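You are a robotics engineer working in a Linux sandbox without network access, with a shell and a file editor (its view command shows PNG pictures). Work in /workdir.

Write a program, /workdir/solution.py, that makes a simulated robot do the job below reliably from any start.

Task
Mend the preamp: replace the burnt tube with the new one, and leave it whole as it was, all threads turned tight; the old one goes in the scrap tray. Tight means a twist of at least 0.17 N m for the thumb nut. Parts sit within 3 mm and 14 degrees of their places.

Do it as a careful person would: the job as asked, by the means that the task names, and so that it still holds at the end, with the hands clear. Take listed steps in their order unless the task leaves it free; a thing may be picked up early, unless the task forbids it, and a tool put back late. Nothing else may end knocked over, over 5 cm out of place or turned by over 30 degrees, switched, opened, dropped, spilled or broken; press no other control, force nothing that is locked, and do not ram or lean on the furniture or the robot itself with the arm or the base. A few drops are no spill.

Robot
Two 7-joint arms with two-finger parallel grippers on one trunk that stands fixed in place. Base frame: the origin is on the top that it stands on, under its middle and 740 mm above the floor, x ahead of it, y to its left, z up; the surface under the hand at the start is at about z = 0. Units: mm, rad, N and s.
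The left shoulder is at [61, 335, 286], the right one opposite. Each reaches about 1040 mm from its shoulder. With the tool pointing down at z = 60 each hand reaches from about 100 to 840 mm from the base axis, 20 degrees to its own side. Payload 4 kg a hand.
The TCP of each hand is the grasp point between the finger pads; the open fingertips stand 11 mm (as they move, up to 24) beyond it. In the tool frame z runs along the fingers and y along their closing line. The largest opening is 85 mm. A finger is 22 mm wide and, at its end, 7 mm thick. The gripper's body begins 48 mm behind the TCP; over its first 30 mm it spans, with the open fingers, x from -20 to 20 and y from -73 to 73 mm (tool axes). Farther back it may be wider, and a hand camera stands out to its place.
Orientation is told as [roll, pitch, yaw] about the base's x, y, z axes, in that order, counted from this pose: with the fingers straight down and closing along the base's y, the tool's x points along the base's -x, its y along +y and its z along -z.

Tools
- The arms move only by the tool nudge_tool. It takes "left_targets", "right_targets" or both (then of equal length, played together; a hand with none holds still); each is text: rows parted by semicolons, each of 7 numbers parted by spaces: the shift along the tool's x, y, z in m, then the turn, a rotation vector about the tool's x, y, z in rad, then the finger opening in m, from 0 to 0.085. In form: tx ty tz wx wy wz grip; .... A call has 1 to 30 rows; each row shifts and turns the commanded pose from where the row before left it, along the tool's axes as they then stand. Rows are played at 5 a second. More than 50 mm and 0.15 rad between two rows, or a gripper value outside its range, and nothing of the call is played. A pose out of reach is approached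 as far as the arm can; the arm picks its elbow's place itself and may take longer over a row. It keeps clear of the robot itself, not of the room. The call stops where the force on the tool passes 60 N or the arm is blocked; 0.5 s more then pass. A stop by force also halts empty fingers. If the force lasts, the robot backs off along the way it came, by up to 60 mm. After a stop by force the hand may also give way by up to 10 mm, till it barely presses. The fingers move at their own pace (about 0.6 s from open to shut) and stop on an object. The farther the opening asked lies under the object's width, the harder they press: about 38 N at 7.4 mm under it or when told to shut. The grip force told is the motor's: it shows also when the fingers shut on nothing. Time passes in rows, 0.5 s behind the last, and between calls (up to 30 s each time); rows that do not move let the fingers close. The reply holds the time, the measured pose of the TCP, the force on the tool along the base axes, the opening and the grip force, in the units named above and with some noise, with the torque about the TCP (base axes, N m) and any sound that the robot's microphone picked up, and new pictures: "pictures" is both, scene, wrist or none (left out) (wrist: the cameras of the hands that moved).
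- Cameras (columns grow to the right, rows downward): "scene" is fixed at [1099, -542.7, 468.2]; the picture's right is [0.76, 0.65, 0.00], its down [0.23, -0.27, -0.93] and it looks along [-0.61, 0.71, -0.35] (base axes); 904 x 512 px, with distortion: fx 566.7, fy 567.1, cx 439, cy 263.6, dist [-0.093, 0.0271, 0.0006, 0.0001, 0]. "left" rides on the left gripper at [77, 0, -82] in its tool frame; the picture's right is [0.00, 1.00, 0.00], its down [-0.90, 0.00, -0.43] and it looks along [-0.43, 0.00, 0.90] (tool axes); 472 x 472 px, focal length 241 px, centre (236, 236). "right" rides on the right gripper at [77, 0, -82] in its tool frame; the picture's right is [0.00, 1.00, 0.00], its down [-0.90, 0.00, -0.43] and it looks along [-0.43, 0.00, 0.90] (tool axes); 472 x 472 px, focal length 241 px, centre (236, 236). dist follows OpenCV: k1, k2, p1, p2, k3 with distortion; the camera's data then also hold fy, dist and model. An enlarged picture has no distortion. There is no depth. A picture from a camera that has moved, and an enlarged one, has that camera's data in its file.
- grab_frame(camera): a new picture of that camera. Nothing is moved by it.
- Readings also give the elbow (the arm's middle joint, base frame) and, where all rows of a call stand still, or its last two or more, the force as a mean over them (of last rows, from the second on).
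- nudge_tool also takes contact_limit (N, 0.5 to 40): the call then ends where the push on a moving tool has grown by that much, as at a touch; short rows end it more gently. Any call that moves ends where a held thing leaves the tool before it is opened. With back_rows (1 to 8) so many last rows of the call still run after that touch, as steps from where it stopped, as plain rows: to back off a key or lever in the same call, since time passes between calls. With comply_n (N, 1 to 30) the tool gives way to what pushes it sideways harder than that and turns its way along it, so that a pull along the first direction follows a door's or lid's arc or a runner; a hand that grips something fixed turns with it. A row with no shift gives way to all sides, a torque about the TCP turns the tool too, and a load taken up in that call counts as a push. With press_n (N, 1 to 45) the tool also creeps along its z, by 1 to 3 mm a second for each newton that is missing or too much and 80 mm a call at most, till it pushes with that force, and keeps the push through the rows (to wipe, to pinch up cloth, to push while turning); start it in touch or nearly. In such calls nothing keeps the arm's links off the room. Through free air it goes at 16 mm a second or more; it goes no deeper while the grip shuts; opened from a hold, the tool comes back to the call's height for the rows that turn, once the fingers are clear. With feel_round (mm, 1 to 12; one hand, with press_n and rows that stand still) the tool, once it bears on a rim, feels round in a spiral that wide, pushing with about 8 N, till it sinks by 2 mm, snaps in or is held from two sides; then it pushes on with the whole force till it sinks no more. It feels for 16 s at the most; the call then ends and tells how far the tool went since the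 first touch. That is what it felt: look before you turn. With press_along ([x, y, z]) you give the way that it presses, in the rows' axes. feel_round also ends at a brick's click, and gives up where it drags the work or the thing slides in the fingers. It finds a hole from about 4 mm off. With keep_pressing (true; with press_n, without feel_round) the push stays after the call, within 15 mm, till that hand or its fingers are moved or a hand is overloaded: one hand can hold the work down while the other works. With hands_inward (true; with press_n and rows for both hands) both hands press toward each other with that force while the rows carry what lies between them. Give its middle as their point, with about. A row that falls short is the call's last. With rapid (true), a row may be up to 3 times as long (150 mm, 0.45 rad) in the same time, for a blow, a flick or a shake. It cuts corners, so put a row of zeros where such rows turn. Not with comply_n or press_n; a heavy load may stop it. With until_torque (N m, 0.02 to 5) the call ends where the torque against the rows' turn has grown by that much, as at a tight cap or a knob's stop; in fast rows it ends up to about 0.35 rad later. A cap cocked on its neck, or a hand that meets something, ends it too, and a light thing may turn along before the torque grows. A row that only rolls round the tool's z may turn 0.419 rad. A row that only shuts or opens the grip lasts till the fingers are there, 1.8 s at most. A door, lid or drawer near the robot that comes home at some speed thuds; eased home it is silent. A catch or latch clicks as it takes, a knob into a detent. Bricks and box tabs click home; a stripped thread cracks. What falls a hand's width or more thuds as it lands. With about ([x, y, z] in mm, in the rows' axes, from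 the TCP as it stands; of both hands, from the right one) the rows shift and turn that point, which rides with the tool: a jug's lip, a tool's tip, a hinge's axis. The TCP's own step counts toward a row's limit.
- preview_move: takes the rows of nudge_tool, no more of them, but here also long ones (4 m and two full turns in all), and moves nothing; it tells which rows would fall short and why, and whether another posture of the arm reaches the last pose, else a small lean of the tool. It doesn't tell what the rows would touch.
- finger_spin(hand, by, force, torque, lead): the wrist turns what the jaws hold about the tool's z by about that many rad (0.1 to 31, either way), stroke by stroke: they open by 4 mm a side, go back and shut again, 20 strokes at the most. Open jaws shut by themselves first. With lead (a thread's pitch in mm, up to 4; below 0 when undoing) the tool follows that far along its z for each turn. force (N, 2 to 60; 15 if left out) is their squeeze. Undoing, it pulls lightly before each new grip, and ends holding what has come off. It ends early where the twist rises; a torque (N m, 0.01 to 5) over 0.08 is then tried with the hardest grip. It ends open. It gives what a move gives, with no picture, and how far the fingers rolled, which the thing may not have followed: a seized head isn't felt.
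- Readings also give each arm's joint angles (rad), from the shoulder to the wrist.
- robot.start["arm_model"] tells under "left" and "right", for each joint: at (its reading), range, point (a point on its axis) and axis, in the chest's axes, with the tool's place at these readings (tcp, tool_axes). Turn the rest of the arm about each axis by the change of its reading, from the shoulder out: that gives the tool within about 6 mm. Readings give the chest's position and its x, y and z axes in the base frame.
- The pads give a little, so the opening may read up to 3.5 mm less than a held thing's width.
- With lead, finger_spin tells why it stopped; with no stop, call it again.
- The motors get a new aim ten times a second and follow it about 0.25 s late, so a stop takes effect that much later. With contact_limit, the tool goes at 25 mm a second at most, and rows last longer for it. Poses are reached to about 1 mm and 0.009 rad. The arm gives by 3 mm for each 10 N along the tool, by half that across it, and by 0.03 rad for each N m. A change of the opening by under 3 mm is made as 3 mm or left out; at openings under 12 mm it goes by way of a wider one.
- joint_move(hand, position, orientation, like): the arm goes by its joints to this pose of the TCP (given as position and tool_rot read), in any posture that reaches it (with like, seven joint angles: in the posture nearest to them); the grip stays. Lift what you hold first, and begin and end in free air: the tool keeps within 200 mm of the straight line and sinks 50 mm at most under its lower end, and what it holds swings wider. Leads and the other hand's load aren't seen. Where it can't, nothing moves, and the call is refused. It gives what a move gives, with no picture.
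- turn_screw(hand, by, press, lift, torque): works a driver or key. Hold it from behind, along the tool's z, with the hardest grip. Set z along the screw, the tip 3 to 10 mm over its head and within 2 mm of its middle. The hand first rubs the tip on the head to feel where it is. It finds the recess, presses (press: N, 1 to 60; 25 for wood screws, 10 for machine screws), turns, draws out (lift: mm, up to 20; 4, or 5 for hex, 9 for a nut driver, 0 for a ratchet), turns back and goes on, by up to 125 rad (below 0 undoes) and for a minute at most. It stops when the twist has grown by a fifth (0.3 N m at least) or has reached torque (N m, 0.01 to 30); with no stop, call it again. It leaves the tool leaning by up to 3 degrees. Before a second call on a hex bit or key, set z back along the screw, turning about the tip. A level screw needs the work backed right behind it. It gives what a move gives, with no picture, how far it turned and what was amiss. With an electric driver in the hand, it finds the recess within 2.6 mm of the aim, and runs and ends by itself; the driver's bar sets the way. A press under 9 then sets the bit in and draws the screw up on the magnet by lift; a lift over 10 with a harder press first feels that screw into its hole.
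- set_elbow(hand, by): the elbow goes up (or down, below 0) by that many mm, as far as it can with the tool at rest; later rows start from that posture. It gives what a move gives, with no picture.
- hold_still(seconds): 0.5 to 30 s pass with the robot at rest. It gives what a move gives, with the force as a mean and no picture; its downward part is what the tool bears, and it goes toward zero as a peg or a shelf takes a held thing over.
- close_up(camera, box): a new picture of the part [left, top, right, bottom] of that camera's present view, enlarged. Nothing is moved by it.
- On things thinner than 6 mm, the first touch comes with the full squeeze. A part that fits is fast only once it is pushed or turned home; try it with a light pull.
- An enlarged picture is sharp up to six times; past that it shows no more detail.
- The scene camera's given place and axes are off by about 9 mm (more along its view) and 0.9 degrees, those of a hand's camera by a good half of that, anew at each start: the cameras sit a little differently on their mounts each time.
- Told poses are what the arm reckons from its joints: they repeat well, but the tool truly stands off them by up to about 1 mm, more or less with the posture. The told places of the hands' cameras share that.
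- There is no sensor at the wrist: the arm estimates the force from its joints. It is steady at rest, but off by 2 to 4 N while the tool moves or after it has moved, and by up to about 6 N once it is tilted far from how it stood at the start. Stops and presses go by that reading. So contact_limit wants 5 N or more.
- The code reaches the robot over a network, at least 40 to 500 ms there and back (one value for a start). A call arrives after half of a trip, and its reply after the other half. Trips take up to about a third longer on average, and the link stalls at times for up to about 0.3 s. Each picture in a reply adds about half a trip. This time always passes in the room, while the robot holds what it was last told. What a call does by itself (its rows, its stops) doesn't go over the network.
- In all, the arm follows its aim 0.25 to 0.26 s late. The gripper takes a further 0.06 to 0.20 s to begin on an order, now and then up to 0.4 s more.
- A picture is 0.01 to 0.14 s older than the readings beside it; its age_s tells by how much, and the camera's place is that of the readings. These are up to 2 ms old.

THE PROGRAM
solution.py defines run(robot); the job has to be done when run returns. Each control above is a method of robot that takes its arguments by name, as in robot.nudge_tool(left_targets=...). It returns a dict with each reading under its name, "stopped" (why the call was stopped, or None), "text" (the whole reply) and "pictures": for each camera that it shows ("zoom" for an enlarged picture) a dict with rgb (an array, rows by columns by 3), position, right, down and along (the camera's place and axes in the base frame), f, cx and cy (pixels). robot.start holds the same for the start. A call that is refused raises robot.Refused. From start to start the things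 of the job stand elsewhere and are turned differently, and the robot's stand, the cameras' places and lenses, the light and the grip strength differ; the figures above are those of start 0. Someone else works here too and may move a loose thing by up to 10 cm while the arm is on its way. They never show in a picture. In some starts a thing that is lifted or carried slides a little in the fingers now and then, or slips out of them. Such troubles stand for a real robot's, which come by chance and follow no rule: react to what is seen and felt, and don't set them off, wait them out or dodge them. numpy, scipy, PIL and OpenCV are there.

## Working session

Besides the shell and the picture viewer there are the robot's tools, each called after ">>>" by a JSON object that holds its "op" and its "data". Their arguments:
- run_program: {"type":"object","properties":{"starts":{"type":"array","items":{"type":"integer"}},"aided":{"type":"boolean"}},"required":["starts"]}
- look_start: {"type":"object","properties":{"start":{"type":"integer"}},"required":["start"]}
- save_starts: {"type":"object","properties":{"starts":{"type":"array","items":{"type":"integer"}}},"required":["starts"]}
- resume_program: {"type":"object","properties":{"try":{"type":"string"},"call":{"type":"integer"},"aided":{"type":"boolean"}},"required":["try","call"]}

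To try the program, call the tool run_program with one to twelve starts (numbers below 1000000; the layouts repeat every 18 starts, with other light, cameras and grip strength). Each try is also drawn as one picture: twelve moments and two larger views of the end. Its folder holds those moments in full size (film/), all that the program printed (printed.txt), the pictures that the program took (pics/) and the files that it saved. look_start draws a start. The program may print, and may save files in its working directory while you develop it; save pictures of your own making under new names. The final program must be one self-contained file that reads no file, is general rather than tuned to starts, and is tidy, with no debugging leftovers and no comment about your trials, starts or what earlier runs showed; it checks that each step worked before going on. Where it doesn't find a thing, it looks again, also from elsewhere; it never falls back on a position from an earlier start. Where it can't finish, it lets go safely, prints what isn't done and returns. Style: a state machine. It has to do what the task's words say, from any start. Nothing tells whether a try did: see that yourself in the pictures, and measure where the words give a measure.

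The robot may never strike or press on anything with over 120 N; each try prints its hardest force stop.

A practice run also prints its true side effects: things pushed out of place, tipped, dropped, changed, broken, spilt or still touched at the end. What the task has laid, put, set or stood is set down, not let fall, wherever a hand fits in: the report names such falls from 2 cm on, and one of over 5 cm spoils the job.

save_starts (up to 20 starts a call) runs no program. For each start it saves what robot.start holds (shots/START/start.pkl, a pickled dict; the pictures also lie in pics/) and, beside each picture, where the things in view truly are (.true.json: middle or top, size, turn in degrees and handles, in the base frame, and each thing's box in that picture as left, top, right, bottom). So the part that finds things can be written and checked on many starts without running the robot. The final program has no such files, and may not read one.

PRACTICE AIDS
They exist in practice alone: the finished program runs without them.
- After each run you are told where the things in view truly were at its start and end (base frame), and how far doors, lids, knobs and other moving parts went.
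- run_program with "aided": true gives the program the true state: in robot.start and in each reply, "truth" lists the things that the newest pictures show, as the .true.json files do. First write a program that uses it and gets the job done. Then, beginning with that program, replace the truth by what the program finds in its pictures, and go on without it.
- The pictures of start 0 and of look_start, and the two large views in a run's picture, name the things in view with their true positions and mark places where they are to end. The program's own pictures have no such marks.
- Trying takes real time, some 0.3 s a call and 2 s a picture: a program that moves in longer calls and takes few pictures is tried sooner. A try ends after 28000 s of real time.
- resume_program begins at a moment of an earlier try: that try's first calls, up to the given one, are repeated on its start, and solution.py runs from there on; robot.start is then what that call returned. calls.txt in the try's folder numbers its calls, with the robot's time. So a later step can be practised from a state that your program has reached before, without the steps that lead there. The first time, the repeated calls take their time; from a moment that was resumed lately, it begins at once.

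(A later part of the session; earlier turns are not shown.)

```bash
cd /workdir/dev; cat things.py
```

```text
# ---------------------------------------------------------------- the things of the job

BOARD_TOP, DECK, BLOCK_TOP = 9.0, 63.0, 25.0
STUD_SPAN, STUD_TOP, SOCKET_SPAN, SOCKET_TOP = 94.0, 80.0, 25.0, 66.0
FLANGE, CAGE_HEIGHT, NUT_HEIGHT = 3.0, 86.0, 15.0
BASE_RADIUS, BASE_HEIGHT, GLASS_RADIUS, GLASS_HEIGHT = 15.3, 20.0, 14.0, 58.5
TUBE_HEIGHT, SPIGOT = 71.5, 12.0
NUT_GAP, TUBE_GAP, CAGE_GAP, WIDE_OPEN = 32.0, 37.0, 68.0, 85.0
SQUARE = math.pi / 2
BOARD_COLOUR = vec(154, 106, 87)


def patch(low, high, z, pitch):
    """Level points that fill a rectangle."""
    return np.unique(Box(ORIGIN, (*low, z), (*high, z)).points(pitch), axis=0)


def border(low, high, z, pitch):
    return rectangle(ORIGIN, low, high, z, ANY, pitch).points


def circle(radius, z, count):
    return ring(ORIGIN, radius, z, ANY, count).points


def side_grasp(slant, camera, depth, along):
    """The tool in a round thing's frame, coming from its x side at a slant to the axis.

    The camera stands toward the thing's top (1) or foot (-1). The fingertips end this deep
    beyond the axis, short of the far side, so the thing can be laid down.
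    """
    sine, cosine = math.sin(slant), math.cos(slant)
    return Frame((23.5 * sine + 11 * abs(cosine) - depth, 0, along),
                 axes(camera * vec(-cosine, 0, sine), vec(-sine, 0, -cosine)))


class Thing:
    """Something on the bench: its shape, where it was last seen, and how far the job is with it."""
    size, width, height = 50.0, None, 0.0
    floors, grain, turns = [BOARD_TOP], 4.0, np.radians(np.arange(0, 180, 7.5))
    survey_height, least_score, least_share, good_share = 240.0, 0.3, 0.5, 0.76
    spread, reaches = (4, 4, 0, 0, 0, 0.1), (6, 4, 2.5, 1.5, 1, 0.7)
    play, tilts, tries = None, [0.0], 14

    def __init__(self, name, status=None):
        self.name, self.status, self.frame = name, status, None

    def middle(self, frame):
        box = self.boxes(frame)[0]
        return frame.out((box.low + box.high) / 2)

    def points(self, frame, pitch=25.0):
        return np.vstack([box.points(pitch) for box in self.boxes(frame)])

    def span(self, grasp):
        """Its width between the fingers in this grasp."""
        return self.width

    def gap(self, grasp, leeway=9.5):
        return min(self.span(grasp) + leeway, WIDE_OPEN)

    def variants(self, frame):
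        """Frames that a rough search may confuse with this one."""
        return [frame]

    def resting(self, spot, floor):
        """Its frame when it rests at a level frame that the search has found; floor tells the heights there."""
        return spot.lifted(floor(spot.p) + self.height)


class Preamp(Thing):
    """Its frame lies at table height midway between the studs, with x toward the knobs."""
    size = 170.0
    turns = np.radians(np.arange(0, 360, 6.0))

    def boxes(self, frame):
        return [Box(frame, (-119.8, -124.6, BOARD_TOP), (49.8, 124.6, DECK)),
                Box(frame, (-116, -112, DECK), (-62, 112, 114)),
                Box(frame, (50, -112, 22), (65, -58, 50))]

    def edges(self, view, frame):
        chassis, *fittings = self.boxes(frame)
        return silhouette(view, chassis, BRIGHT, 7.0).behind(view, fittings)

    def pattern(self, z):
        return [(border((-45, -116), (42, 116), z + DECK, 25.0), "cream white wood"),
                (np.vstack([patch((-102, y), (-78, y + 44), z + 110, 22.0) for y in (-95, 48)]), "grey black"),
                (border((-145, -150), (80, 150), z + 30, 25.0), "brown red")]

    def stud(self, side):
        return self.frame.moved((0, side * STUD_SPAN, STUD_TOP))

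    def socket(self, side):
        return self.frame.moved((0, side * SOCKET_SPAN, SOCKET_TOP))


class Cage(Thing):
    """Its frame lies in the middle of its foot, with y along the flanges."""
    size, width, grain, floors = 120.0, 50.0, 6.0, [BOARD_TOP, DECK]
    play, tilts = (3, 0.3, 3, 0.005, 0.04, 0.01), [-0.1, 0.0, 0.1]

    def boxes(self, frame):
        return [Box(frame, (-25, -55, 0), (25, 55, CAGE_HEIGHT)), Box(frame, (-14, -108, 0), (14, 108, FLANGE))]

    def edges(self, view, frame):
        body, flanges = self.boxes(frame)
        return Edges.joined(silhouette(view, body, DARK, 8.0).behind(view, [flanges]),
                            silhouette(view, flanges, DARK, 4.0).behind(view, [body]))

    def pattern(self, z):
        grille, around = patch((-21, -51), (21, 51), z + CAGE_HEIGHT, 10.0), border((-23, -117), (23, 117), z, 7.0)
        return [(grille, "black grey"), (grille, "black grey brown"), (around[abs(around[:, 1]) > 100], "not black grey"),
                (np.vstack([patch((-10, y), (10, y + 30), z + FLANGE, 10.0) for y in (-104, 74)]), "black grey")]


class Nut(Thing):
    """Its frame lies in the middle of its top face; the other face has a collar."""
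    size, width, height = 24.0, 24.6, NUT_HEIGHT
    floors, grain, turns, survey_height = [BOARD_TOP, DECK], 3.0, [0.0], 190.0
    least_score, good_share, reaches = 0.38, 0.9, (3.5, 2.5, 1.5, 1, 0.6, 0.4)
    spread, play = (4, 4, 4, 0.15, 0.15, 0), (2, 0.3, 1, 0, 0.05, 0)

    def __init__(self, name, status, side):
        super().__init__(name, status)
        self.side = side

    @property
    def astray(self):
        return self.status in ("lost", "loose")

    @property
    def tries(self):
        return 200 if self.astray else 14

    @property
    def least_share(self):
        return 0.65 if self.astray else 0.5

    def boxes(self, frame):
        return [Box(frame, (-12.5, -12.5, -NUT_HEIGHT), (12.5, 12.5, 0))]

    def edges(self, view, frame):
        eye = unit(frame.into(view.eye) + 6 * UP)[2]
        top = Edges.joined(ring(frame, 12.05, 0.0, ANY), ring(frame, 3.33, 0.0, DARK, 32))
        if not self.astray and frame.R[2, 2] > 0.9:
            return top
        foot = Edges.joined(ring(frame, 12.05, -12.0, ANY), ring(frame, 8.4, -NUT_HEIGHT, ANY),
                            ring(frame, 4.1, -NUT_HEIGHT, ANY, 24))
        rims = [rim(view, frame, 12.4, -0.3, 1, ANY), rim(view, frame, 12.4, -11.7, -1, ANY),
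                rim(view, frame, 8.4, -NUT_HEIGHT, -1, ANY)]
        for part, seen in zip([top, foot] + rims, (eye > 0.2, eye < -0.2, eye <= 0.2, eye >= -0.2, abs(eye) < 0.2)):
            part.seen &= seen
        return Edges.joined(top, foot, *rims, flanks(view, frame, 12.45, -11.5, -0.5, ANY, 6))

    @staticmethod
    def tipped(foot, tilt, yaw):
        """Its frame when it rests on a place with its axis tilted from upright toward a bearing."""
        R = yawed(yaw + math.pi) @ turn((0, -tilt, 0))
        return Frame(foot + (12.5 * math.sin(tilt) + 7.5 * abs(math.cos(tilt))) * UP + 7.5 * R[:, 2], R)

    def variants(self, frame):
        foot = frame.lifted(-NUT_HEIGHT)
        poses = [(0, 0), (math.pi, 0), *itertools.product([math.pi / 2], np.radians(np.arange(0, 360, 30)))]
        leaning = itertools.product((0.6, 2.5), np.radians(np.arange(0, 360, 45)))
        return ([self.tipped(spot.p, *pose) for pose in poses for spot in near_by(foot, 4.0) + near_by(foot, 7.0, 0.5)[1:]]
                + [self.tipped(foot.p, *pose) for pose in leaning])

    def grasps(self, slants):
        """Side grasps, with their drawbacks, whose fingertips keep short of the farther face."""
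        for slant, camera in itertools.product(slants, (1, -1)):
            clear = 23.5 * abs(math.cos(slant)) + 11 * math.sin(slant) + 1
            along = clear - NUT_HEIGHT if slant < 1.6 else -clear
            yield 0.5 * slants.index(slant), side_grasp(slant, camera, 11.4, along)

    def pattern(self, z):
        return [(circle(11.0, z + NUT_HEIGHT, 16), "brass"), (circle(11.0, z, 16), "brass"),
                (circle(18.0, z + NUT_HEIGHT / 2, 16), "not brass"), (circle(24.0, z + NUT_HEIGHT / 2, 16), "not brass")]


class Stud(Thing):
    """Its frame lies in the middle of its tip."""
    size = 14.0

    @staticmethod
    def boxes(frame):
        return [Box(frame, (-3, -3, DECK - STUD_TOP), (3, 3, 0))]

    def edges(self, view, frame):
        return Edges.joined(ring(frame, 2.1, 0.0, BRIGHT, 24), flanks(view, frame, 3.0, -12.0, -3.0, BRIGHT))


class Tube(Thing):
    """Its frame lies under its base, with z toward the dome and x toward the key once that is seen."""
    size, width = 55.0, 28.0
    floors, turns = [BOARD_TOP, DECK], np.radians(np.arange(0, 360, 10.0))
    least_score, least_share = 0.22, 0.53
    spread, play, tilts = (1.5, 4, 4, 0.2, 0.06, 0), (3, 0.3, 3, 0.01, 0.1, 0.01), np.linspace(-0.3, 0.3, 7)
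    reaches, glass, cap = (6, 4, 2.5, 1.5, 1.3), COOL, DARK
    # Circles round the axis: radius, height, contrast toward the dome, and the steepness of sight that shows them.
    bands = [(BASE_RADIUS, BASE_HEIGHT, BRIGHT, -1, 0.45), (BASE_RADIUS, 18.3, DARK, 0.45, 1),
             (11.8, 19.0, BRIGHT, 0.75, 1), (12.3, 27.0, BRIGHT, -1, 1), (13.8, 53.5, DARK, -1, 1)]

    def boxes(self, frame):
        return [Box(frame, (-14.5, -14.5, 0), (14.5, 14.5, TUBE_HEIGHT)), Box(frame, (-6, -6, -SPIGOT), (6, 6, 0))]

    def edges(self, view, frame):
        eye = unit(frame.into(view.eye) - BASE_HEIGHT * UP)
        base, glass, cap = (COOL, self.glass, self.cap) if abs(frame.R[2, 2]) < 0.5 else (DARK, ANY, ANY)
        parts = [flanks(view, frame, BASE_RADIUS, 0.0, BASE_HEIGHT, base),
                 rim(view, frame, BASE_RADIUS, 0.0, -1, DARK, 32),
                 flanks(view, frame, GLASS_RADIUS, BASE_HEIGHT + 3, GLASS_HEIGHT, glass, 10),
                 dome(view, frame, GLASS_RADIUS, GLASS_HEIGHT, cap)]
        for radius, height, contrast, flattest, steepest in self.bands:
            arc = ring(frame, radius, height, contrast, 32)
            arc.seen &= (arc.inward @ frame.R @ unit(at_height(eye, 0)) < -0.4) & (flattest < eye[2] <= steepest)
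            arc.inward = frame.R[:, 2] + (eye[2] > 0.45) * arc.inward
            parts.append(arc)
        return Edges.joined(*parts)

    def pattern(self, z):
        return [(patch((-27, -11), (-12, 11), z + 14, 5.0), "black"),
                (patch((-5, -7), (34, 7), z + 14, 5.0), "grey black"),
                (border((-44, -20), (46, 20), z + 14, 6.0), "not grey black")]

    def variants(self, frame):
        flipped = frame.moved((0, 0, TUBE_HEIGHT - SPIGOT), (math.pi, 0, 0))
        shifts = [(0, 0), (0, -7), (0, 7), (4, 0), (-4, 0), (0, -14), (0, 14)]
        return [start.moved((0, across, along)) for start in (frame, flipped) for across, along in shifts]

    def resting(self, spot, floor):
        base, dome = (spot(x, 0, max(floor(spot.p), min(floor(spot(x, 0, 0)), BOARD_TOP)) + BASE_RADIUS) for x in (-28, 28))
        return Frame((base + dome) / 2, axes(UP, dome - base)).moved((0, 0, (SPIGOT - TUBE_HEIGHT) / 2))

    def keyed(self, view, frame):
        """The frame turned to the white stripe on the base, if the picture shows that."""
        angles = np.arange(0, 2 * math.pi, 2 * math.pi / 180)
        rings = np.array([frame.out(circle(BASE_RADIUS + 0.4, z, len(angles))) for z in (6, 9, 12, 15)])
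        pale = np.median(view.colours(rings).min(axis=-1), axis=0)
        pale = (np.roll(pale, 1) + pale + np.roll(pale, -1)) / 3
        ridge = pale - np.maximum(np.roll(pale, 6), np.roll(pale, -6))
        facing = np.cos(angles - bearing(frame.into(view.eye))) > 0.5
        best = int(np.argmax(ridge * (facing & view.shows(rings).all(axis=0))))
        if ridge[best] < 45 or not facing[best]:
            return None
        steps = np.arange(-5, 6)
        weights = np.clip(pale[(best + steps) % len(angles)] - (pale[best] - ridge[best] / 2), 0, None)
        return frame.moved((0, 0, 0), (0, 0, angles[1] * (best + steps @ weights / weights.sum())))

    def span(self, grasp):
        return TUBE_HEIGHT + SPIGOT if abs(grasp.R[2, 1]) > 0.7 else self.width

    def grasps(self, slants):
        """Side grasps with their drawbacks; the pads bear best deep down on the middle of the glass."""
        for slant, camera, along in itertools.product(slants, (1, -1), (40, 46, 34, 52, 27, 20, 14, 8)):
            for depth in (12.5, 5.0) if slant == SQUARE else (12.5,):
                grasp = side_grasp(slant, camera, depth, along)
                grasp.p[2] += grasp.p[0] / math.tan(slant)
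                yield 0.1 * abs(along - 41) + 0.5 * slants.index(slant) + (12.5 - depth), grasp

    @staticmethod
    def end_grasps():
        """Grasps from the spigot to the dome, which need no room beside the tube."""
        for side, lean in itertools.product((1, -1), (0.0, 0.3, -0.3, 0.6, -0.6)):
            middle = Frame((0, 0, (TUBE_HEIGHT - SPIGOT) / 2 - 0.8), yawed(lean) @ axes(vec(0, side, 0), vec(-1, 0, 0)))
            yield 3 * abs(lean), middle.moved((0, 0, 4 - finger_length(WIDE_OPEN)))


class BurntTube(Tube):
    """Its glass is sooty and its mirror has turned white."""
    glass, cap, least_score, good_share = DARK, ANY, 0.35, 0.62
    play, tilts = (3, 0.3, 3, 0.01, 0.02, 0.01), [0.0]
    bands = [(BASE_RADIUS, 18.3, DARK, 0.45, 1), (GLASS_RADIUS, 56.0, BRIGHT, -1, 1)]

    def pattern(self, z):
        return [(patch((-27, -11), (-12, 11), z + 14, 5.0), "black grey"),
                (patch((-5, -9), (20, 9), z + 14, 5.0), "not white cream wood red"),
                (patch((30, -7), (36, 7), z + 14, 5.0), "white cream"),
                (border((-44, -20), (46, 20), z + 14, 6.0), "not grey black")]


class Block(Thing):
    """The wooden holder on the board; its frame lies at the mouth of its hole."""
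    size, least_score = 40.0, 0.55
    turns = np.radians(np.arange(0, 90, 7.5))

    def boxes(self, frame):
        return [Box(frame, (-25, -25, BOARD_TOP - BLOCK_TOP), (25, 25, 0))]

    def edges(self, view, frame):
        return Edges.joined(rectangle(frame, (-25, -25), (25, 25), 0.0, BRIGHT, 5.0), ring(frame, 11.0, 0.0, DARK, 24))

    def pattern(self, z):
        return [(border((-22, -22), (22, 22), BLOCK_TOP, 5.0), "wood cream white brass"),
                (circle(5.0, BLOCK_TOP, 6), "brown black grey"),
                (border((-30, -30), (30, 30), BLOCK_TOP, 6.0), "brown")]

    def resting(self, spot, floor):
        return spot.lifted(BLOCK_TOP)


class Tray(Thing):
    """Its frame lies in the middle of its floor, with x along its length."""
    size, height, grain, least_score, reaches = 85.0, 4.0, 5.0, 0.35, (6, 4, 2.5, 2)

    def boxes(self, frame):
        return [Box(frame, (-65, -50, -4), (65, 50, 0)),
                Box(frame, (-65, -50, 0), (-60, 50, 20)), Box(frame, (60, -50, 0), (65, 50, 20)),
                Box(frame, (-65, -50, 0), (65, -45, 20)), Box(frame, (-65, 45, 0), (65, 50, 20))]

    def edges(self, view, frame):
        return rectangle(frame, (-64.5, -49.2), (64.5, 49.2), 20.0, RED, 7.0, 10.0)

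    def pattern(self, z):
        return [(border((-x, 15 - x), (x, x - 15), z + 22, 10.0), names)
                for x, names in ((55, "red"), (62, "red"), (67, "not red"), (74, "not red"))]


def lying(x, y, z, yaw):
    """The frame of a tube that lies with its middle here and its dome toward this bearing."""
    return Frame(vec(x, y, z), axes(UP, heading(yaw))).moved((0, 0, (SPIGOT - TUBE_HEIGHT) / 2))
```

```bash
cd /workdir/dev; cat arm.py bench.py
```

```text
# ---------------------------------------------------------------- the arms

class Trouble(Exception):
    """A step did not work out; the state machine picks up from where things now are."""


Posture = collections.namedtuple("Posture", "stretch bend roll lean forearm")


class Rig:
    """The robot, its newest readings and what it has heard."""

    def __init__(self, robot):
        self.robot, self.readings, self.sounds = robot, dict(robot.start), []
        self.arms = [Arm(self, "right", -1.0), Arm(self, "left", 1.0)]

    def call(self, name, **arguments):
        try:
            reply = getattr(self.robot, name)(**arguments)
        except self.robot.Refused as refusal:
            for arm in self.arms:
                arm.aim = arm.tool
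            raise Trouble(f"{name} was refused: {refusal}") from refusal
        self.readings.update(reply)
        self.sounds += re.findall("pop|snap", str(reply.get("heard", "")))
        return reply

    def listen(self):
        """The pops and snaps of tubes leaving and taking their sockets since it was last asked."""
        sounds, self.sounds = self.sounds, []
        return sounds


class Arm:
    UPPER, FORE, HAND = 421.0, 314.5, 310.0

    def __init__(self, rig, side, sign):
        self.rig, self.side, self.sign = rig, side, sign
        self.shoulder = vec(61.0, 335.0 * sign, 286.0)
        self.home = Frame((520.0, 490.0 * sign, 350.0), hand_down(0.0))
        self.lens = rig.readings["pictures"][side]
        self.mount, self.gain = np.zeros(6), np.ones(3)
        self.aim, self.grip = self.tool, min(WIDE_OPEN, self.opening)
        self.load = self.hold = self.span = self.target = None

    def read(self, name):
        return self.rig.readings[self.side + "_" + name]

    @property
    def tool(self):
        return Frame(self.read("position"), Rotation.from_euler("xyz", self.read("tool_rot")).as_matrix() @ DOWN)

    @property
    def opening(self):
        return self.read("opening")

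    def carrying(self, place):
        """The tool's pose that has the load at this place."""
        return place @ self.hold.inverse()

    # Reach

    def posture(self, pose):
        """How the arm stands at this pose with its elbow up."""
        span = pose(0, 0, -self.HAND) - self.shoulder
        stretch = np.linalg.norm(span)
        cosine = (self.FORE ** 2 + stretch ** 2 - self.UPPER ** 2) / (2 * self.FORE * stretch)
        fore = turn(unit(np.cross(UP, span)) * math.acos(np.clip(cosine, -1, 1))) @ unit(span)
        hinge = np.cross(fore, pose.R[:, 2])
        roll = self.sign * math.atan2(-hinge @ pose.R[:, 0], -hinge @ pose.R[:, 1])
        lean = (span - self.FORE * fore) @ heading(bearing(span)) / self.UPPER
        return Posture(stretch, math.acos(np.clip(fore @ pose.R[:, 2], -1, 1)), roll, lean, fore)

    def ease(self, *poses, passing=False):
        """How far the hardest of these poses lies within reach, roughly in mm.

        A pose to work at also keeps off the wrist's stop and off an upright upper arm.
        """
        margins = []
        for stretch, bend, roll, lean, _ in map(self.posture, poses):
            margins += [722 - stretch, stretch - 280, 200 * (1.97 - bend), 200 * (bend - 0.25)]
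            margins += [] if passing else [200 * (2.95 - abs(roll)), 200 * (lean - 0.1)]
        return min(margins)

    def raised(self, pose, height):
        """The pose lifted toward this height as far as the arm reaches, drawn in a little if need be."""
        for lift in np.arange(height - pose.p[2], 0, -10.0):
            lifted = pose.lifted(lift)
            inward = 1.2 * max(self.posture(lifted).stretch - 720, 0)
            lifted.p -= inward * heading(bearing(pose.p - self.shoulder))
            if inward < 6 + 0.25 * lift and self.ease(lifted, passing=True) > 0:
                return lifted
        return pose

    def vantage(self, point, distance, roll=0.0):
        """A pose that points at a place from above, leaning no more than the reach asks."""
        away = bearing(point - self.shoulder)
        for lean in np.arange(0, 1.0, 0.15):
            R = turn(lean * np.cross(heading(away), UP)) @ hand_down(away + roll)
            pose = Frame(point - distance * R[:, 2], R)
            if self.ease(pose) > 10:
                break
        return pose

    def room(self, pose, opening, boxes, extra=None):
        """The least gap between these boxes and the hand, the forearm and extra points of the tool."""
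        points = hand_points(round(opening))
        if extra is not None:
            points = np.vstack([points, extra])
        slack = 0.04 * np.linalg.norm(points - vec(0, 0, 20), axis=1)
        forearm = pose(0, 0, -self.HAND) - np.outer([0, 80, 160, 240], self.posture(pose).forearm)
        points, slack = np.vstack([pose.out(points), forearm]), np.append(slack, [70] * 4)
        return min((box.distance(points) - slack).min() for box in boxes)

    # Rows

    def path(self, start, goal, step=35.0, arc=0.14):
        """Poses along a straight line, rolling the way round that spares the wrist's stop."""
        relative = start.R.T @ goal.R
        swing = np.cross(UP, relative[:, 2])
        swing *= math.acos(np.clip(relative[2, 2], -1, 1)) / max(np.linalg.norm(swing), 1e-9)
        twist = rotvec(turn(-swing) @ relative)[2]

        def between(share):
            return Frame(start.p + share * (goal.p - start.p), start.R @ turn(share * swing) @ yawed(share * twist))

        at_start = np.linalg.norm(rotvec(start.R.T @ self.tool.R)) < 0.3
        roll = self.read("joint angles")[6] if at_start else 0.0
        for share in np.linspace(0, 1, 9):
            roll += wrap(self.posture(between(share)).roll - roll)
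        if abs(roll) > math.pi + 0.1:
            twist -= self.sign * math.copysign(2 * math.pi, roll)
        count = math.ceil(max(np.linalg.norm(goal.p - start.p) / step,
                              math.hypot(np.linalg.norm(swing), twist) / arc, 1))
        return [between(k / count) for k in range(1, count + 1)]

    def row(self, pose):
        """One row toward a pose, rounded as the robot rounds it; the aim follows."""
        shift, spin = np.round(self.aim.into(pose.p), 1), np.round(rotvec(self.aim.R.T @ pose.R), 3)
        self.aim = self.aim.moved(shift, spin)
        return "%.4f %.4f %.4f %.3f %.3f %.3f %.4f" % (*(shift / 1000), *spin, self.grip / 1000)

    def line(self, goal, step=35.0, arc=0.14):
        return [self.row(pose) for pose in self.path(self.aim, goal, step, arc)]

    def roll(self, goal):
        """Quick rows round the tool's axis, which the robot allows only once that axis is lined up."""
        off = np.linalg.norm(self.aim.p - goal.p) + 200 * np.linalg.norm(self.aim.R[:, 2] - goal.R[:, 2])
        rows = self.line(Frame(goal.p, axes(self.aim.R[:, 0], goal.R[:, 2]))) if off > 0.7 else []
        return rows + self.line(goal, arc=0.41)

    def rest(self, count=1, grip=None):
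        self.grip = self.grip if grip is None else grip
        return [self.row(self.aim) for _ in range(count)]

    def play(self, rows, **options):
        """Plays rows and tells why they were stopped, if they were."""
        stopped = None
        while rows and not stopped:
            targets = {self.side + "_targets": "; ".join(rows[:30])}
            stopped, rows = self.rig.call("nudge_tool", **targets, **options)["stopped"], rows[30:]
        emptied = self.load and abs(self.opening - self.span) > 4.5
        if stopped or emptied:
            self.aim = self.tool
        if emptied:
            lost, self.load = self.load, None
            lost.frame, lost.status = self.tool @ self.hold, "lost"
            raise Trouble(f"the {lost.name} has left the fingers")
        return stopped

    # Moves

    def move(self, *poses, step=35.0):
        """Goes through free air and comes to rest; a second go takes out the drift of a long way."""
        for way, drift, slack in ((poses, 1.8, 15.0), (poses[-1:], 4.0, 4.0)):
            stopped = self.play([row for pose in way for row in self.line(pose, step)] + self.rest(1))
            off = self.tool.inverse() @ poses[-1]
            miss = max(np.linalg.norm(off.p), 100 * np.linalg.norm(rotvec(off.R)))
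            if not stopped and miss < drift:
                return
            self.aim = self.tool
            if stopped or miss > slack:
                break
        raise Trouble(f"the {self.side} hand did not get to its pose: {stopped or 'it fell short'}")

    def contorted(self):
        """Whether the shoulder has swung into a posture that would soon meet a stop."""
        swing, lean, twist = self.read("joint angles")[:3]
        return lean < 0 or max(abs(swing), abs(twist)) > 1.75

    def unwind(self):
        """Rises clear of everything and goes home by the joints, into the plain elbow-up posture."""
        self.aim = self.tool
        self.play(self.line(self.raised(self.aim, 400.0)) + self.rest(1))
        self.rig.call("joint_move", hand=self.side, position=self.home.lifted(50).p.tolist(),
                      orientation=[0.0, 0.0, math.pi], like=[-0.33, 0.6, 0.0, 0.9, 0.0, 1.6, 0.33])
        self.aim = self.tool
        self.move(self.home)

    def settle(self, pose, tolerance=0.4):
        """Goes to a pose near by and trims off what the joints' friction leaves."""
        self.move(pose, step=10.0)
        for _ in range(4):
            off = pose.p - self.tool.p
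            if np.hypot(*off[:2]) < tolerance:
                break
            self.play(self.line(Frame(self.aim.p + at_height(off, 0), self.aim.R)) + self.rest(1))

    def feel(self, height, limit=7.0, step=1.5):
        """Goes straight up or down by this much, and tells whether something was in the way."""
        return bool(self.play(self.line(self.aim.lifted(height), step), contact_limit=limit))

        self.play(self.rest(1, opening) + self.rest(1))

    def seize(self, thing, target=None):
        """Shuts the fingers on a thing where it was last seen; with a target it is only to be set down there."""
        before, hold = self.grip, self.tool.inverse() @ thing.frame
        self.span = thing.span(hold.inverse())
        self.set_grip(max(self.span - 12, 0))
        if abs(self.opening - self.span) > 3.5:
            self.set_grip(before)
            raise Trouble(f"the fingers did not shut on the {thing.name}")
        hold.p[1] -= thing.middle(hold)[1]
        self.load, self.hold, self.target = thing, hold, target
        thing.frame, thing.status = None, "held"

    def release(self, opening, status):
        thing, self.load = self.load, None
        thing.frame, thing.status = self.tool @ self.hold, status
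        self.set_grip(opening)

    # Pictures

    def view(self, picture):
        return View(picture, self.tool, self.opening, self.mount, self.gain)

    def look(self, point=None, radius=None):
        """A picture from this hand: all of it, or the part within a radius of a place."""
        if point is None:
            return self.view(self.rig.call("grab_frame", camera=self.side)["pictures"][self.side])
        whole = self.view(self.lens)
        size = min(whole.image.shape[:2])
        half = int(np.clip(radius * whole.scale(point), size / 12 + 1, size / 2))
        left, top = np.clip(whole.project(point) - half, 0, size - 2 * half).astype(int).tolist()
        box = [left, top, left + 2 * half, top + 2 * half]
        return self.view(self.rig.call("close_up", camera=self.side, box=box)["pictures"]["zoom"])


# ---------------------------------------------------------------- looking, planning and carrying

class Bench:
    """What is known of the things on the bench, and the means to find and move them."""

    def __init__(self, robot):
        self.rig = Rig(robot)
        self.arms = self.rig.arms
        self.preamp, self.block, self.tray = Preamp("preamp"), Block("tube holder"), Tray("scrap tray")
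        self.cage = Cage("cage", "fitted")
        self.nuts = [Nut("right thumb nut", "tight", -1), Nut("left thumb nut", "tight", 1)]
        self.new, self.good = Tube("new tube", "loose"), Tube("good tube", "plugged")
        self.old = BurntTube("burnt tube", "plugged")
        self.things = [self.preamp, self.block, self.tray, self.cage, self.new, self.good, self.old] + self.nuts
        self.station = None

    # Obstacles

    def boxes(self, *ignored):
        return [box for thing in self.things if thing.frame and thing.status != "lost" and thing not in ignored
                for box in thing.boxes(thing.frame)]

    def furniture(self, sunk=0.0):
        """The table, the work board and the leaflet that leans behind it."""
        table = Box(ORIGIN, (-2000, -2000, -100), (2000, 2000, -sunk))
        if self.station is None:
            return [table, Box(ORIGIN, (-2000, -2000, 0), (2000, 2000, 270))]
        return [table, Box(self.station, (-165, -260, -50), (175, 280, BOARD_TOP - sunk)),
                Box(self.station.moved((-205, 10, 0), (0, -0.5, 0)), (-60, -215, -30), (0, 215, 305))]

    def obstacles(self, *ignored):
        studs = [Stud.boxes(self.preamp.stud(side))[0] for side in (-1, 1) if self.preamp.frame]
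        return self.furniture(2.5) + self.boxes(*ignored) + studs

    def floor(self, point):
        """The height of what a small thing would lie on at this place."""
        boxes = self.furniture()[:2] + [thing.boxes(thing.frame)[0] for thing in (self.preamp, self.tray) if thing.frame]
        tops = [box.frame(0, 0, box.high[2])[2] for box in boxes]
        return max(top for box, top in zip(boxes, tops) if box.distance(at_height(point, top - 1)) < 0)

    # Moving about

    def margin(self, arm, pose, opening, boxes, extra=None, lift=40.0):
        """How comfortable a working pose is; below zero it cannot be taken."""
        ease = arm.ease(pose, pose.lifted(lift))
        if ease < 0:
            return ease - 50
        room = arm.room(pose, opening, boxes, extra)
        return 4 * min(room, 4.5) + (0.3 * min(ease, 50) if room > 0 else 0)

    def travel(self, arm, goal, grip=None):
        """Takes a hand up, across and down to a pose, as low as is safe, with the other hand at home."""
        for other in self.arms:
            if other is not arm and np.linalg.norm(other.aim.p - other.home.p) > 10:
                self.fly(other, other.home)
        self.fly(arm, goal, grip)

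    def fly(self, arm, goal, grip=None):
        if arm.contorted() and not arm.load:
            arm.unwind()
        grip = arm.grip if grip is None else grip
        opening = arm.opening if arm.load else grip
        extra = np.vstack([arm.load.points(arm.hold) + slide * UP for slide in (0, 10)]) if arm.load else None
        boxes, routes = self.obstacles(), []
        for height in np.arange(min(arm.aim.p[2], goal.p[2]), 440, 12.0):
            up, over = arm.raised(arm.aim, height), arm.raised(goal, height)
            poses = [up] + arm.path(up, over, 20.0)
            room = min(arm.room(pose, opening, boxes, extra) for pose in poses)
            routes.append((min(room, arm.ease(*poses, passing=True) + 15), -height, up, over))
            if routes[-1][0] > 6:
                break
        margin, _, up, over = max(routes, key=lambda route: route[:2])
        if margin < 0:
            raise Trouble(f"there is no free way for the {arm.side} hand")
        if grip != arm.grip and up is not arm.aim:
            arm.move(up)
        arm.grip = grip
        arm.move(up, over, goal)

    def nearest_arm(self, point):
        """The arm at work if it reaches a place well, else the one that reaches it better."""
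        def merit(arm):
            above = Frame(point + 130 * UP, hand_down(bearing(point - arm.shoulder)))
            return arm.ease(above) + 60 * (np.linalg.norm(arm.aim.p - arm.home.p) > 10)
        return max(self.arms, key=merit)

    def hover(self, arm, point, distance, roll=0.0, aside=0.0):
        """Brings the open hand's camera over a place."""
        boxes = self.obstacles()
        for extra in np.arange(0, 300, 15.0):
            pose = arm.vantage(point, distance + extra, roll).moved((aside, 0, 0))
            if arm.room(pose, WIDE_OPEN, boxes) > 10:
                break
        if arm.ease(pose) < 0:
            raise Trouble(f"the {arm.side} hand cannot look there")
        self.travel(arm, pose, WIDE_OPEN)

    # Looking

    def locate(self, thing, views, guess, spread, reaches, about=None):
        """Fits a thing's outline near a guess; spread allows shifts and turns along the axes of about."""
        about = about or guess
        local, spread, others = about.inverse() @ guess, np.array(spread, float), self.boxes(thing)
        free = np.eye(6)[spread > 0]

        def place(values):
            return about.moved(*(values @ free).reshape(2, 3)) @ local

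        values, share = fit(views, lambda values, view: thing.edges(view, place(values)).behind(view, others),
                            np.zeros(len(free)), spread[spread > 0], reaches)
        return place(values), share

    def best_fit(self, thing, view, guesses, spread, about=None):
        """Fits from the first guess, which is the likeliest, and unless that is good from the best of the others."""
        others = self.boxes(thing)

        def merit(frame, reach=thing.reaches[-1]):
            return support(view, thing.edges(view, frame).behind(view, others), reach) / view.scale(frame.p)

        fits = [self.locate(thing, [view], guesses[0], spread, thing.reaches, about)]
        if fits[0][1] < thing.good_share:
            for guess in sorted(guesses[1:], key=lambda guess: -merit(guess, 3.0))[:thing.tries]:
                fits.append(self.locate(thing, [view], guess, spread, thing.reaches, about))
                if fits[-1][1] > 0.94:
                    break
        merits = [merit(frame) for frame, _ in fits]
        merits[0] += 0.15 * abs(merits[0])
        return fits[int(np.argmax(merits))]

    def candidates(self, thing, view, near, radius, count):
        """Free places near a point where a picture shows something like the thing at rest, best first."""
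        found, others = [], self.boxes(thing)
        pitch = thing.grain * np.clip(radius / 100, 1 / 3, 1)
        for floor in thing.floors:
            for spot, score in search([view], thing.pattern(floor), near, radius, pitch, thing.turns,
                                      others + self.furniture()[2:], 6):
                frame = thing.resting(spot, self.floor)
                inside = thing.middle(frame) + 0.6 * (thing.points(frame, 6.0) - thing.middle(frame))
                free = thing is self.tray or all(box.distance(inside).min() > -1 for box in others)
                on_table = -200 < self.station.into(spot.p)[0] < 215
                if score > thing.least_score and abs(self.floor(spot.p) - floor) < 20 and free and on_table:
                    found.append((score, frame))
        return [frame for _, frame in sorted(found, key=lambda entry: -entry[0])][:count]

    def recognise(self, thing, view, near, radius=25.0):
        """Fixes a thing's place if this close picture shows it near a point."""
        for guess in self.candidates(thing, view, near, radius, 1):
            frame, share = self.best_fit(thing, view, thing.variants(guess), thing.spread)
            if share > thing.least_share:
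                thing.frame = frame
                return True
        return False

    def attempt(self, action, *arguments):
        """Tells whether an action worked."""
        try:
            action(*arguments)
            return True
        except Trouble as trouble:
            print(f"{action.__name__}: {trouble}")
            return False

    def look_at(self, point, distance):
        """A picture of a place from above."""
        arm = self.nearest_arm(point)
        self.hover(arm, point, distance)
        return arm.look()

    def look_down(self, point, distance, roll=0.0):
        """Brings a camera over a place; gives its arm, or None if neither gets there."""
        for arm in sorted(self.arms, key=lambda arm: arm is not self.nearest_arm(point)):
            if not arm.load and self.attempt(self.hover, arm, point, distance, roll):
                return arm
        return None

    def find(self, thing, near):
        """Looks for a thing round a place and then all over the bench; gives the close picture of it."""
        before, thing.frame = thing.frame, None
        spots = [(0, -200), (0, 200), (110, 0), (0, -420), (0, 420), (-130, -150), (-130, 150), (170, -300), (170, 300)]
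        spots = sorted((self.station(u, v, 20) for u, v in spots), key=lambda spot: np.linalg.norm(spot - near))
        try:
            for index, spot in enumerate([at_height(near, 20)] + spots):
                arm = self.look_down(spot, thing.survey_height, (0.0, 0.9, -0.9)[index % 3])
                for guess in self.candidates(thing, arm.look(), spot, 240, 2) if arm else []:
                    middle = thing.middle(guess)
                    arm = self.look_down(middle, 1.8 * thing.size)
                    view = arm and arm.look(middle, thing.size + 15)
                    if view and self.recognise(thing, view, middle):
                        return view
            raise Trouble(f"the {thing.name} is nowhere to be seen")
        finally:
            thing.frame = thing.frame or before

    def see_preamp(self, view, reaches=(8, 5, 3, 1.5, 1, 0.7)):
        """Follows the preamp, which creeps under the work, with all that is mounted on it."""
        before = self.preamp.frame
        frame, share = self.locate(self.preamp, [view], before, (3, 3, 0, 0, 0, 0.02), reaches)
        if share < 0.45:
            self.preamp.status = "lost"
            raise Trouble("the preamp is not where it was")
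        self.shift_preamp(frame)

    def shift_preamp(self, frame):
        shift = frame @ self.preamp.frame.inverse()
        for thing in self.things[3:]:
            if thing.frame and self.floor(thing.frame.p) == DECK:
                thing.frame = shift @ thing.frame
        self.preamp.frame = frame

    def see_load(self, arm, view):
        """Measures how the held thing sits in the fingers, as it may have slid."""
        thing = arm.load
        slides = [(0, 0, 0), *itertools.product(range(-15, 16, 5), range(-4, 21, 4), thing.tilts)]
        guesses = [view.tool.moved((x, 0, z), (0, tilt, 0)) @ arm.hold for x, z, tilt in slides]
        frame, share = self.best_fit(thing, view, guesses, thing.play, view.tool)
        if share > thing.least_share:
            arm.hold = view.tool.inverse() @ frame

    def see_nut_on_stud(self, arm, nut, height, doubt):
        """Measures a nut together with the chassis and the cage under it; gives its top's height."""
        start = self.preamp.frame.moved((0, nut.side * STUD_SPAN, 0))
        view = arm.look(start(0, nut.side * 8, 72), 52)

        def places(values):
            stud = start.moved((*values[:2], 0), (0, 0, values[2]))
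            preamp = stud.moved((0, -nut.side * STUD_SPAN, 0))
            return preamp, preamp.moved((*values[3:5], DECK)), stud.lifted(values[5])

        def outline(values, view):
            preamp, cage, top = places(values)
            return Edges.joined(self.preamp.edges(view, preamp).behind(view, self.cage.boxes(cage) + nut.boxes(top)),
                                self.cage.edges(view, cage).behind(view, nut.boxes(top)), nut.edges(view, top))

        values, _ = fit([view], outline, [0, 0, 0, 0, 0, height], [3, 3, 0.015, 0.5, 0.5, doubt],
                        (6, 4, 2.5, 1.5, 1, 0.6, 0.4))
        preamp, cage, top = places(values)
        if self.locate(nut, [view], top, (0.2, 0.2, 0, 0, 0, 0), (0.5,))[1] < nut.least_share:
            raise Trouble(f"the {nut.name} is not seen on its stud")
        self.shift_preamp(preamp)
        self.cage.frame, nut.frame = cage, top
        return values[5]

    # Carrying

    def descend(self, arm, pose, slack=3.0):
        """Lowers the open hand round a thing, feeling its way."""
        arm.settle(pose.lifted(arm.aim.p[2] - pose.p[2]), 0.5)
        arm.feel(pose.p[2] - arm.aim.p[2], limit=9.0, step=4.0)
        if arm.tool.p[2] > pose.p[2] + slack:
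            arm.move(pose.lifted(45))
            raise Trouble("something is in the way of the fingers")

    def lower(self, arm, places, clearance, slack, tolerance=0.4):
        """Feels the load down at one place after another, until it bears no higher than the slack allows."""
        for place in places:
            pose = arm.carrying(place)
            arm.settle(pose.lifted(clearance), tolerance)
            arm.feel(pose.p[2] - 6 - arm.aim.p[2])
            if arm.tool.p[2] < pose.p[2] + slack:
                return
            self.rise(arm, 4)
        self.rise(arm, 25)
        raise Trouble(f"the {arm.load.name} does not go down into its place")

    def rise(self, arm, height):
        arm.move(arm.raised(arm.aim, arm.aim.p[2] + height), step=12.0)

    def best_place(self, arm, grasp, thing, frames, boxes):
        """Of these frames of a thing, the one where a grasp is most comfortable, after its margin."""
        margins = [self.margin(arm, (frame @ grasp).lifted(1), thing.gap(grasp), boxes) for frame in frames]
        return max(margins), frames[int(np.argmax(margins))]

    def plan_carry(self, thing, grasps, sources, targets):
        """The best arm, grasp, first frame and last frame to take a thing from one place to another."""
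        boxes, plans = self.obstacles(thing), []
        for arm, (drawback, grasp) in itertools.product(self.arms, grasps if targets else []):
            first, source = self.best_place(arm, grasp, thing, sources, boxes)
            last, target = self.best_place(arm, grasp, thing, targets, boxes) if first >= 0 else (first, None)
            if last >= 0:
                plans.append((min(first, last) + 0.1 * (first + last) - drawback, arm, grasp, source, target))
        return max(plans, key=lambda plan: plan[0])[1:] if plans else None

    def handy_beds(self, thing, slants, targets, beds):
        """Those places to lay a thing from which one grasp takes it on to a target."""
        boxes = self.obstacles(thing)
        ways = [(arm, grasp) for arm, (_, grasp) in itertools.product(self.arms, thing.grasps(slants))
                if self.best_place(arm, grasp, thing, targets, boxes)[0] > 15]
        return [bed for bed in beds if any(self.best_place(*way, thing, [bed], boxes)[0] > 15 for way in ways)]
```

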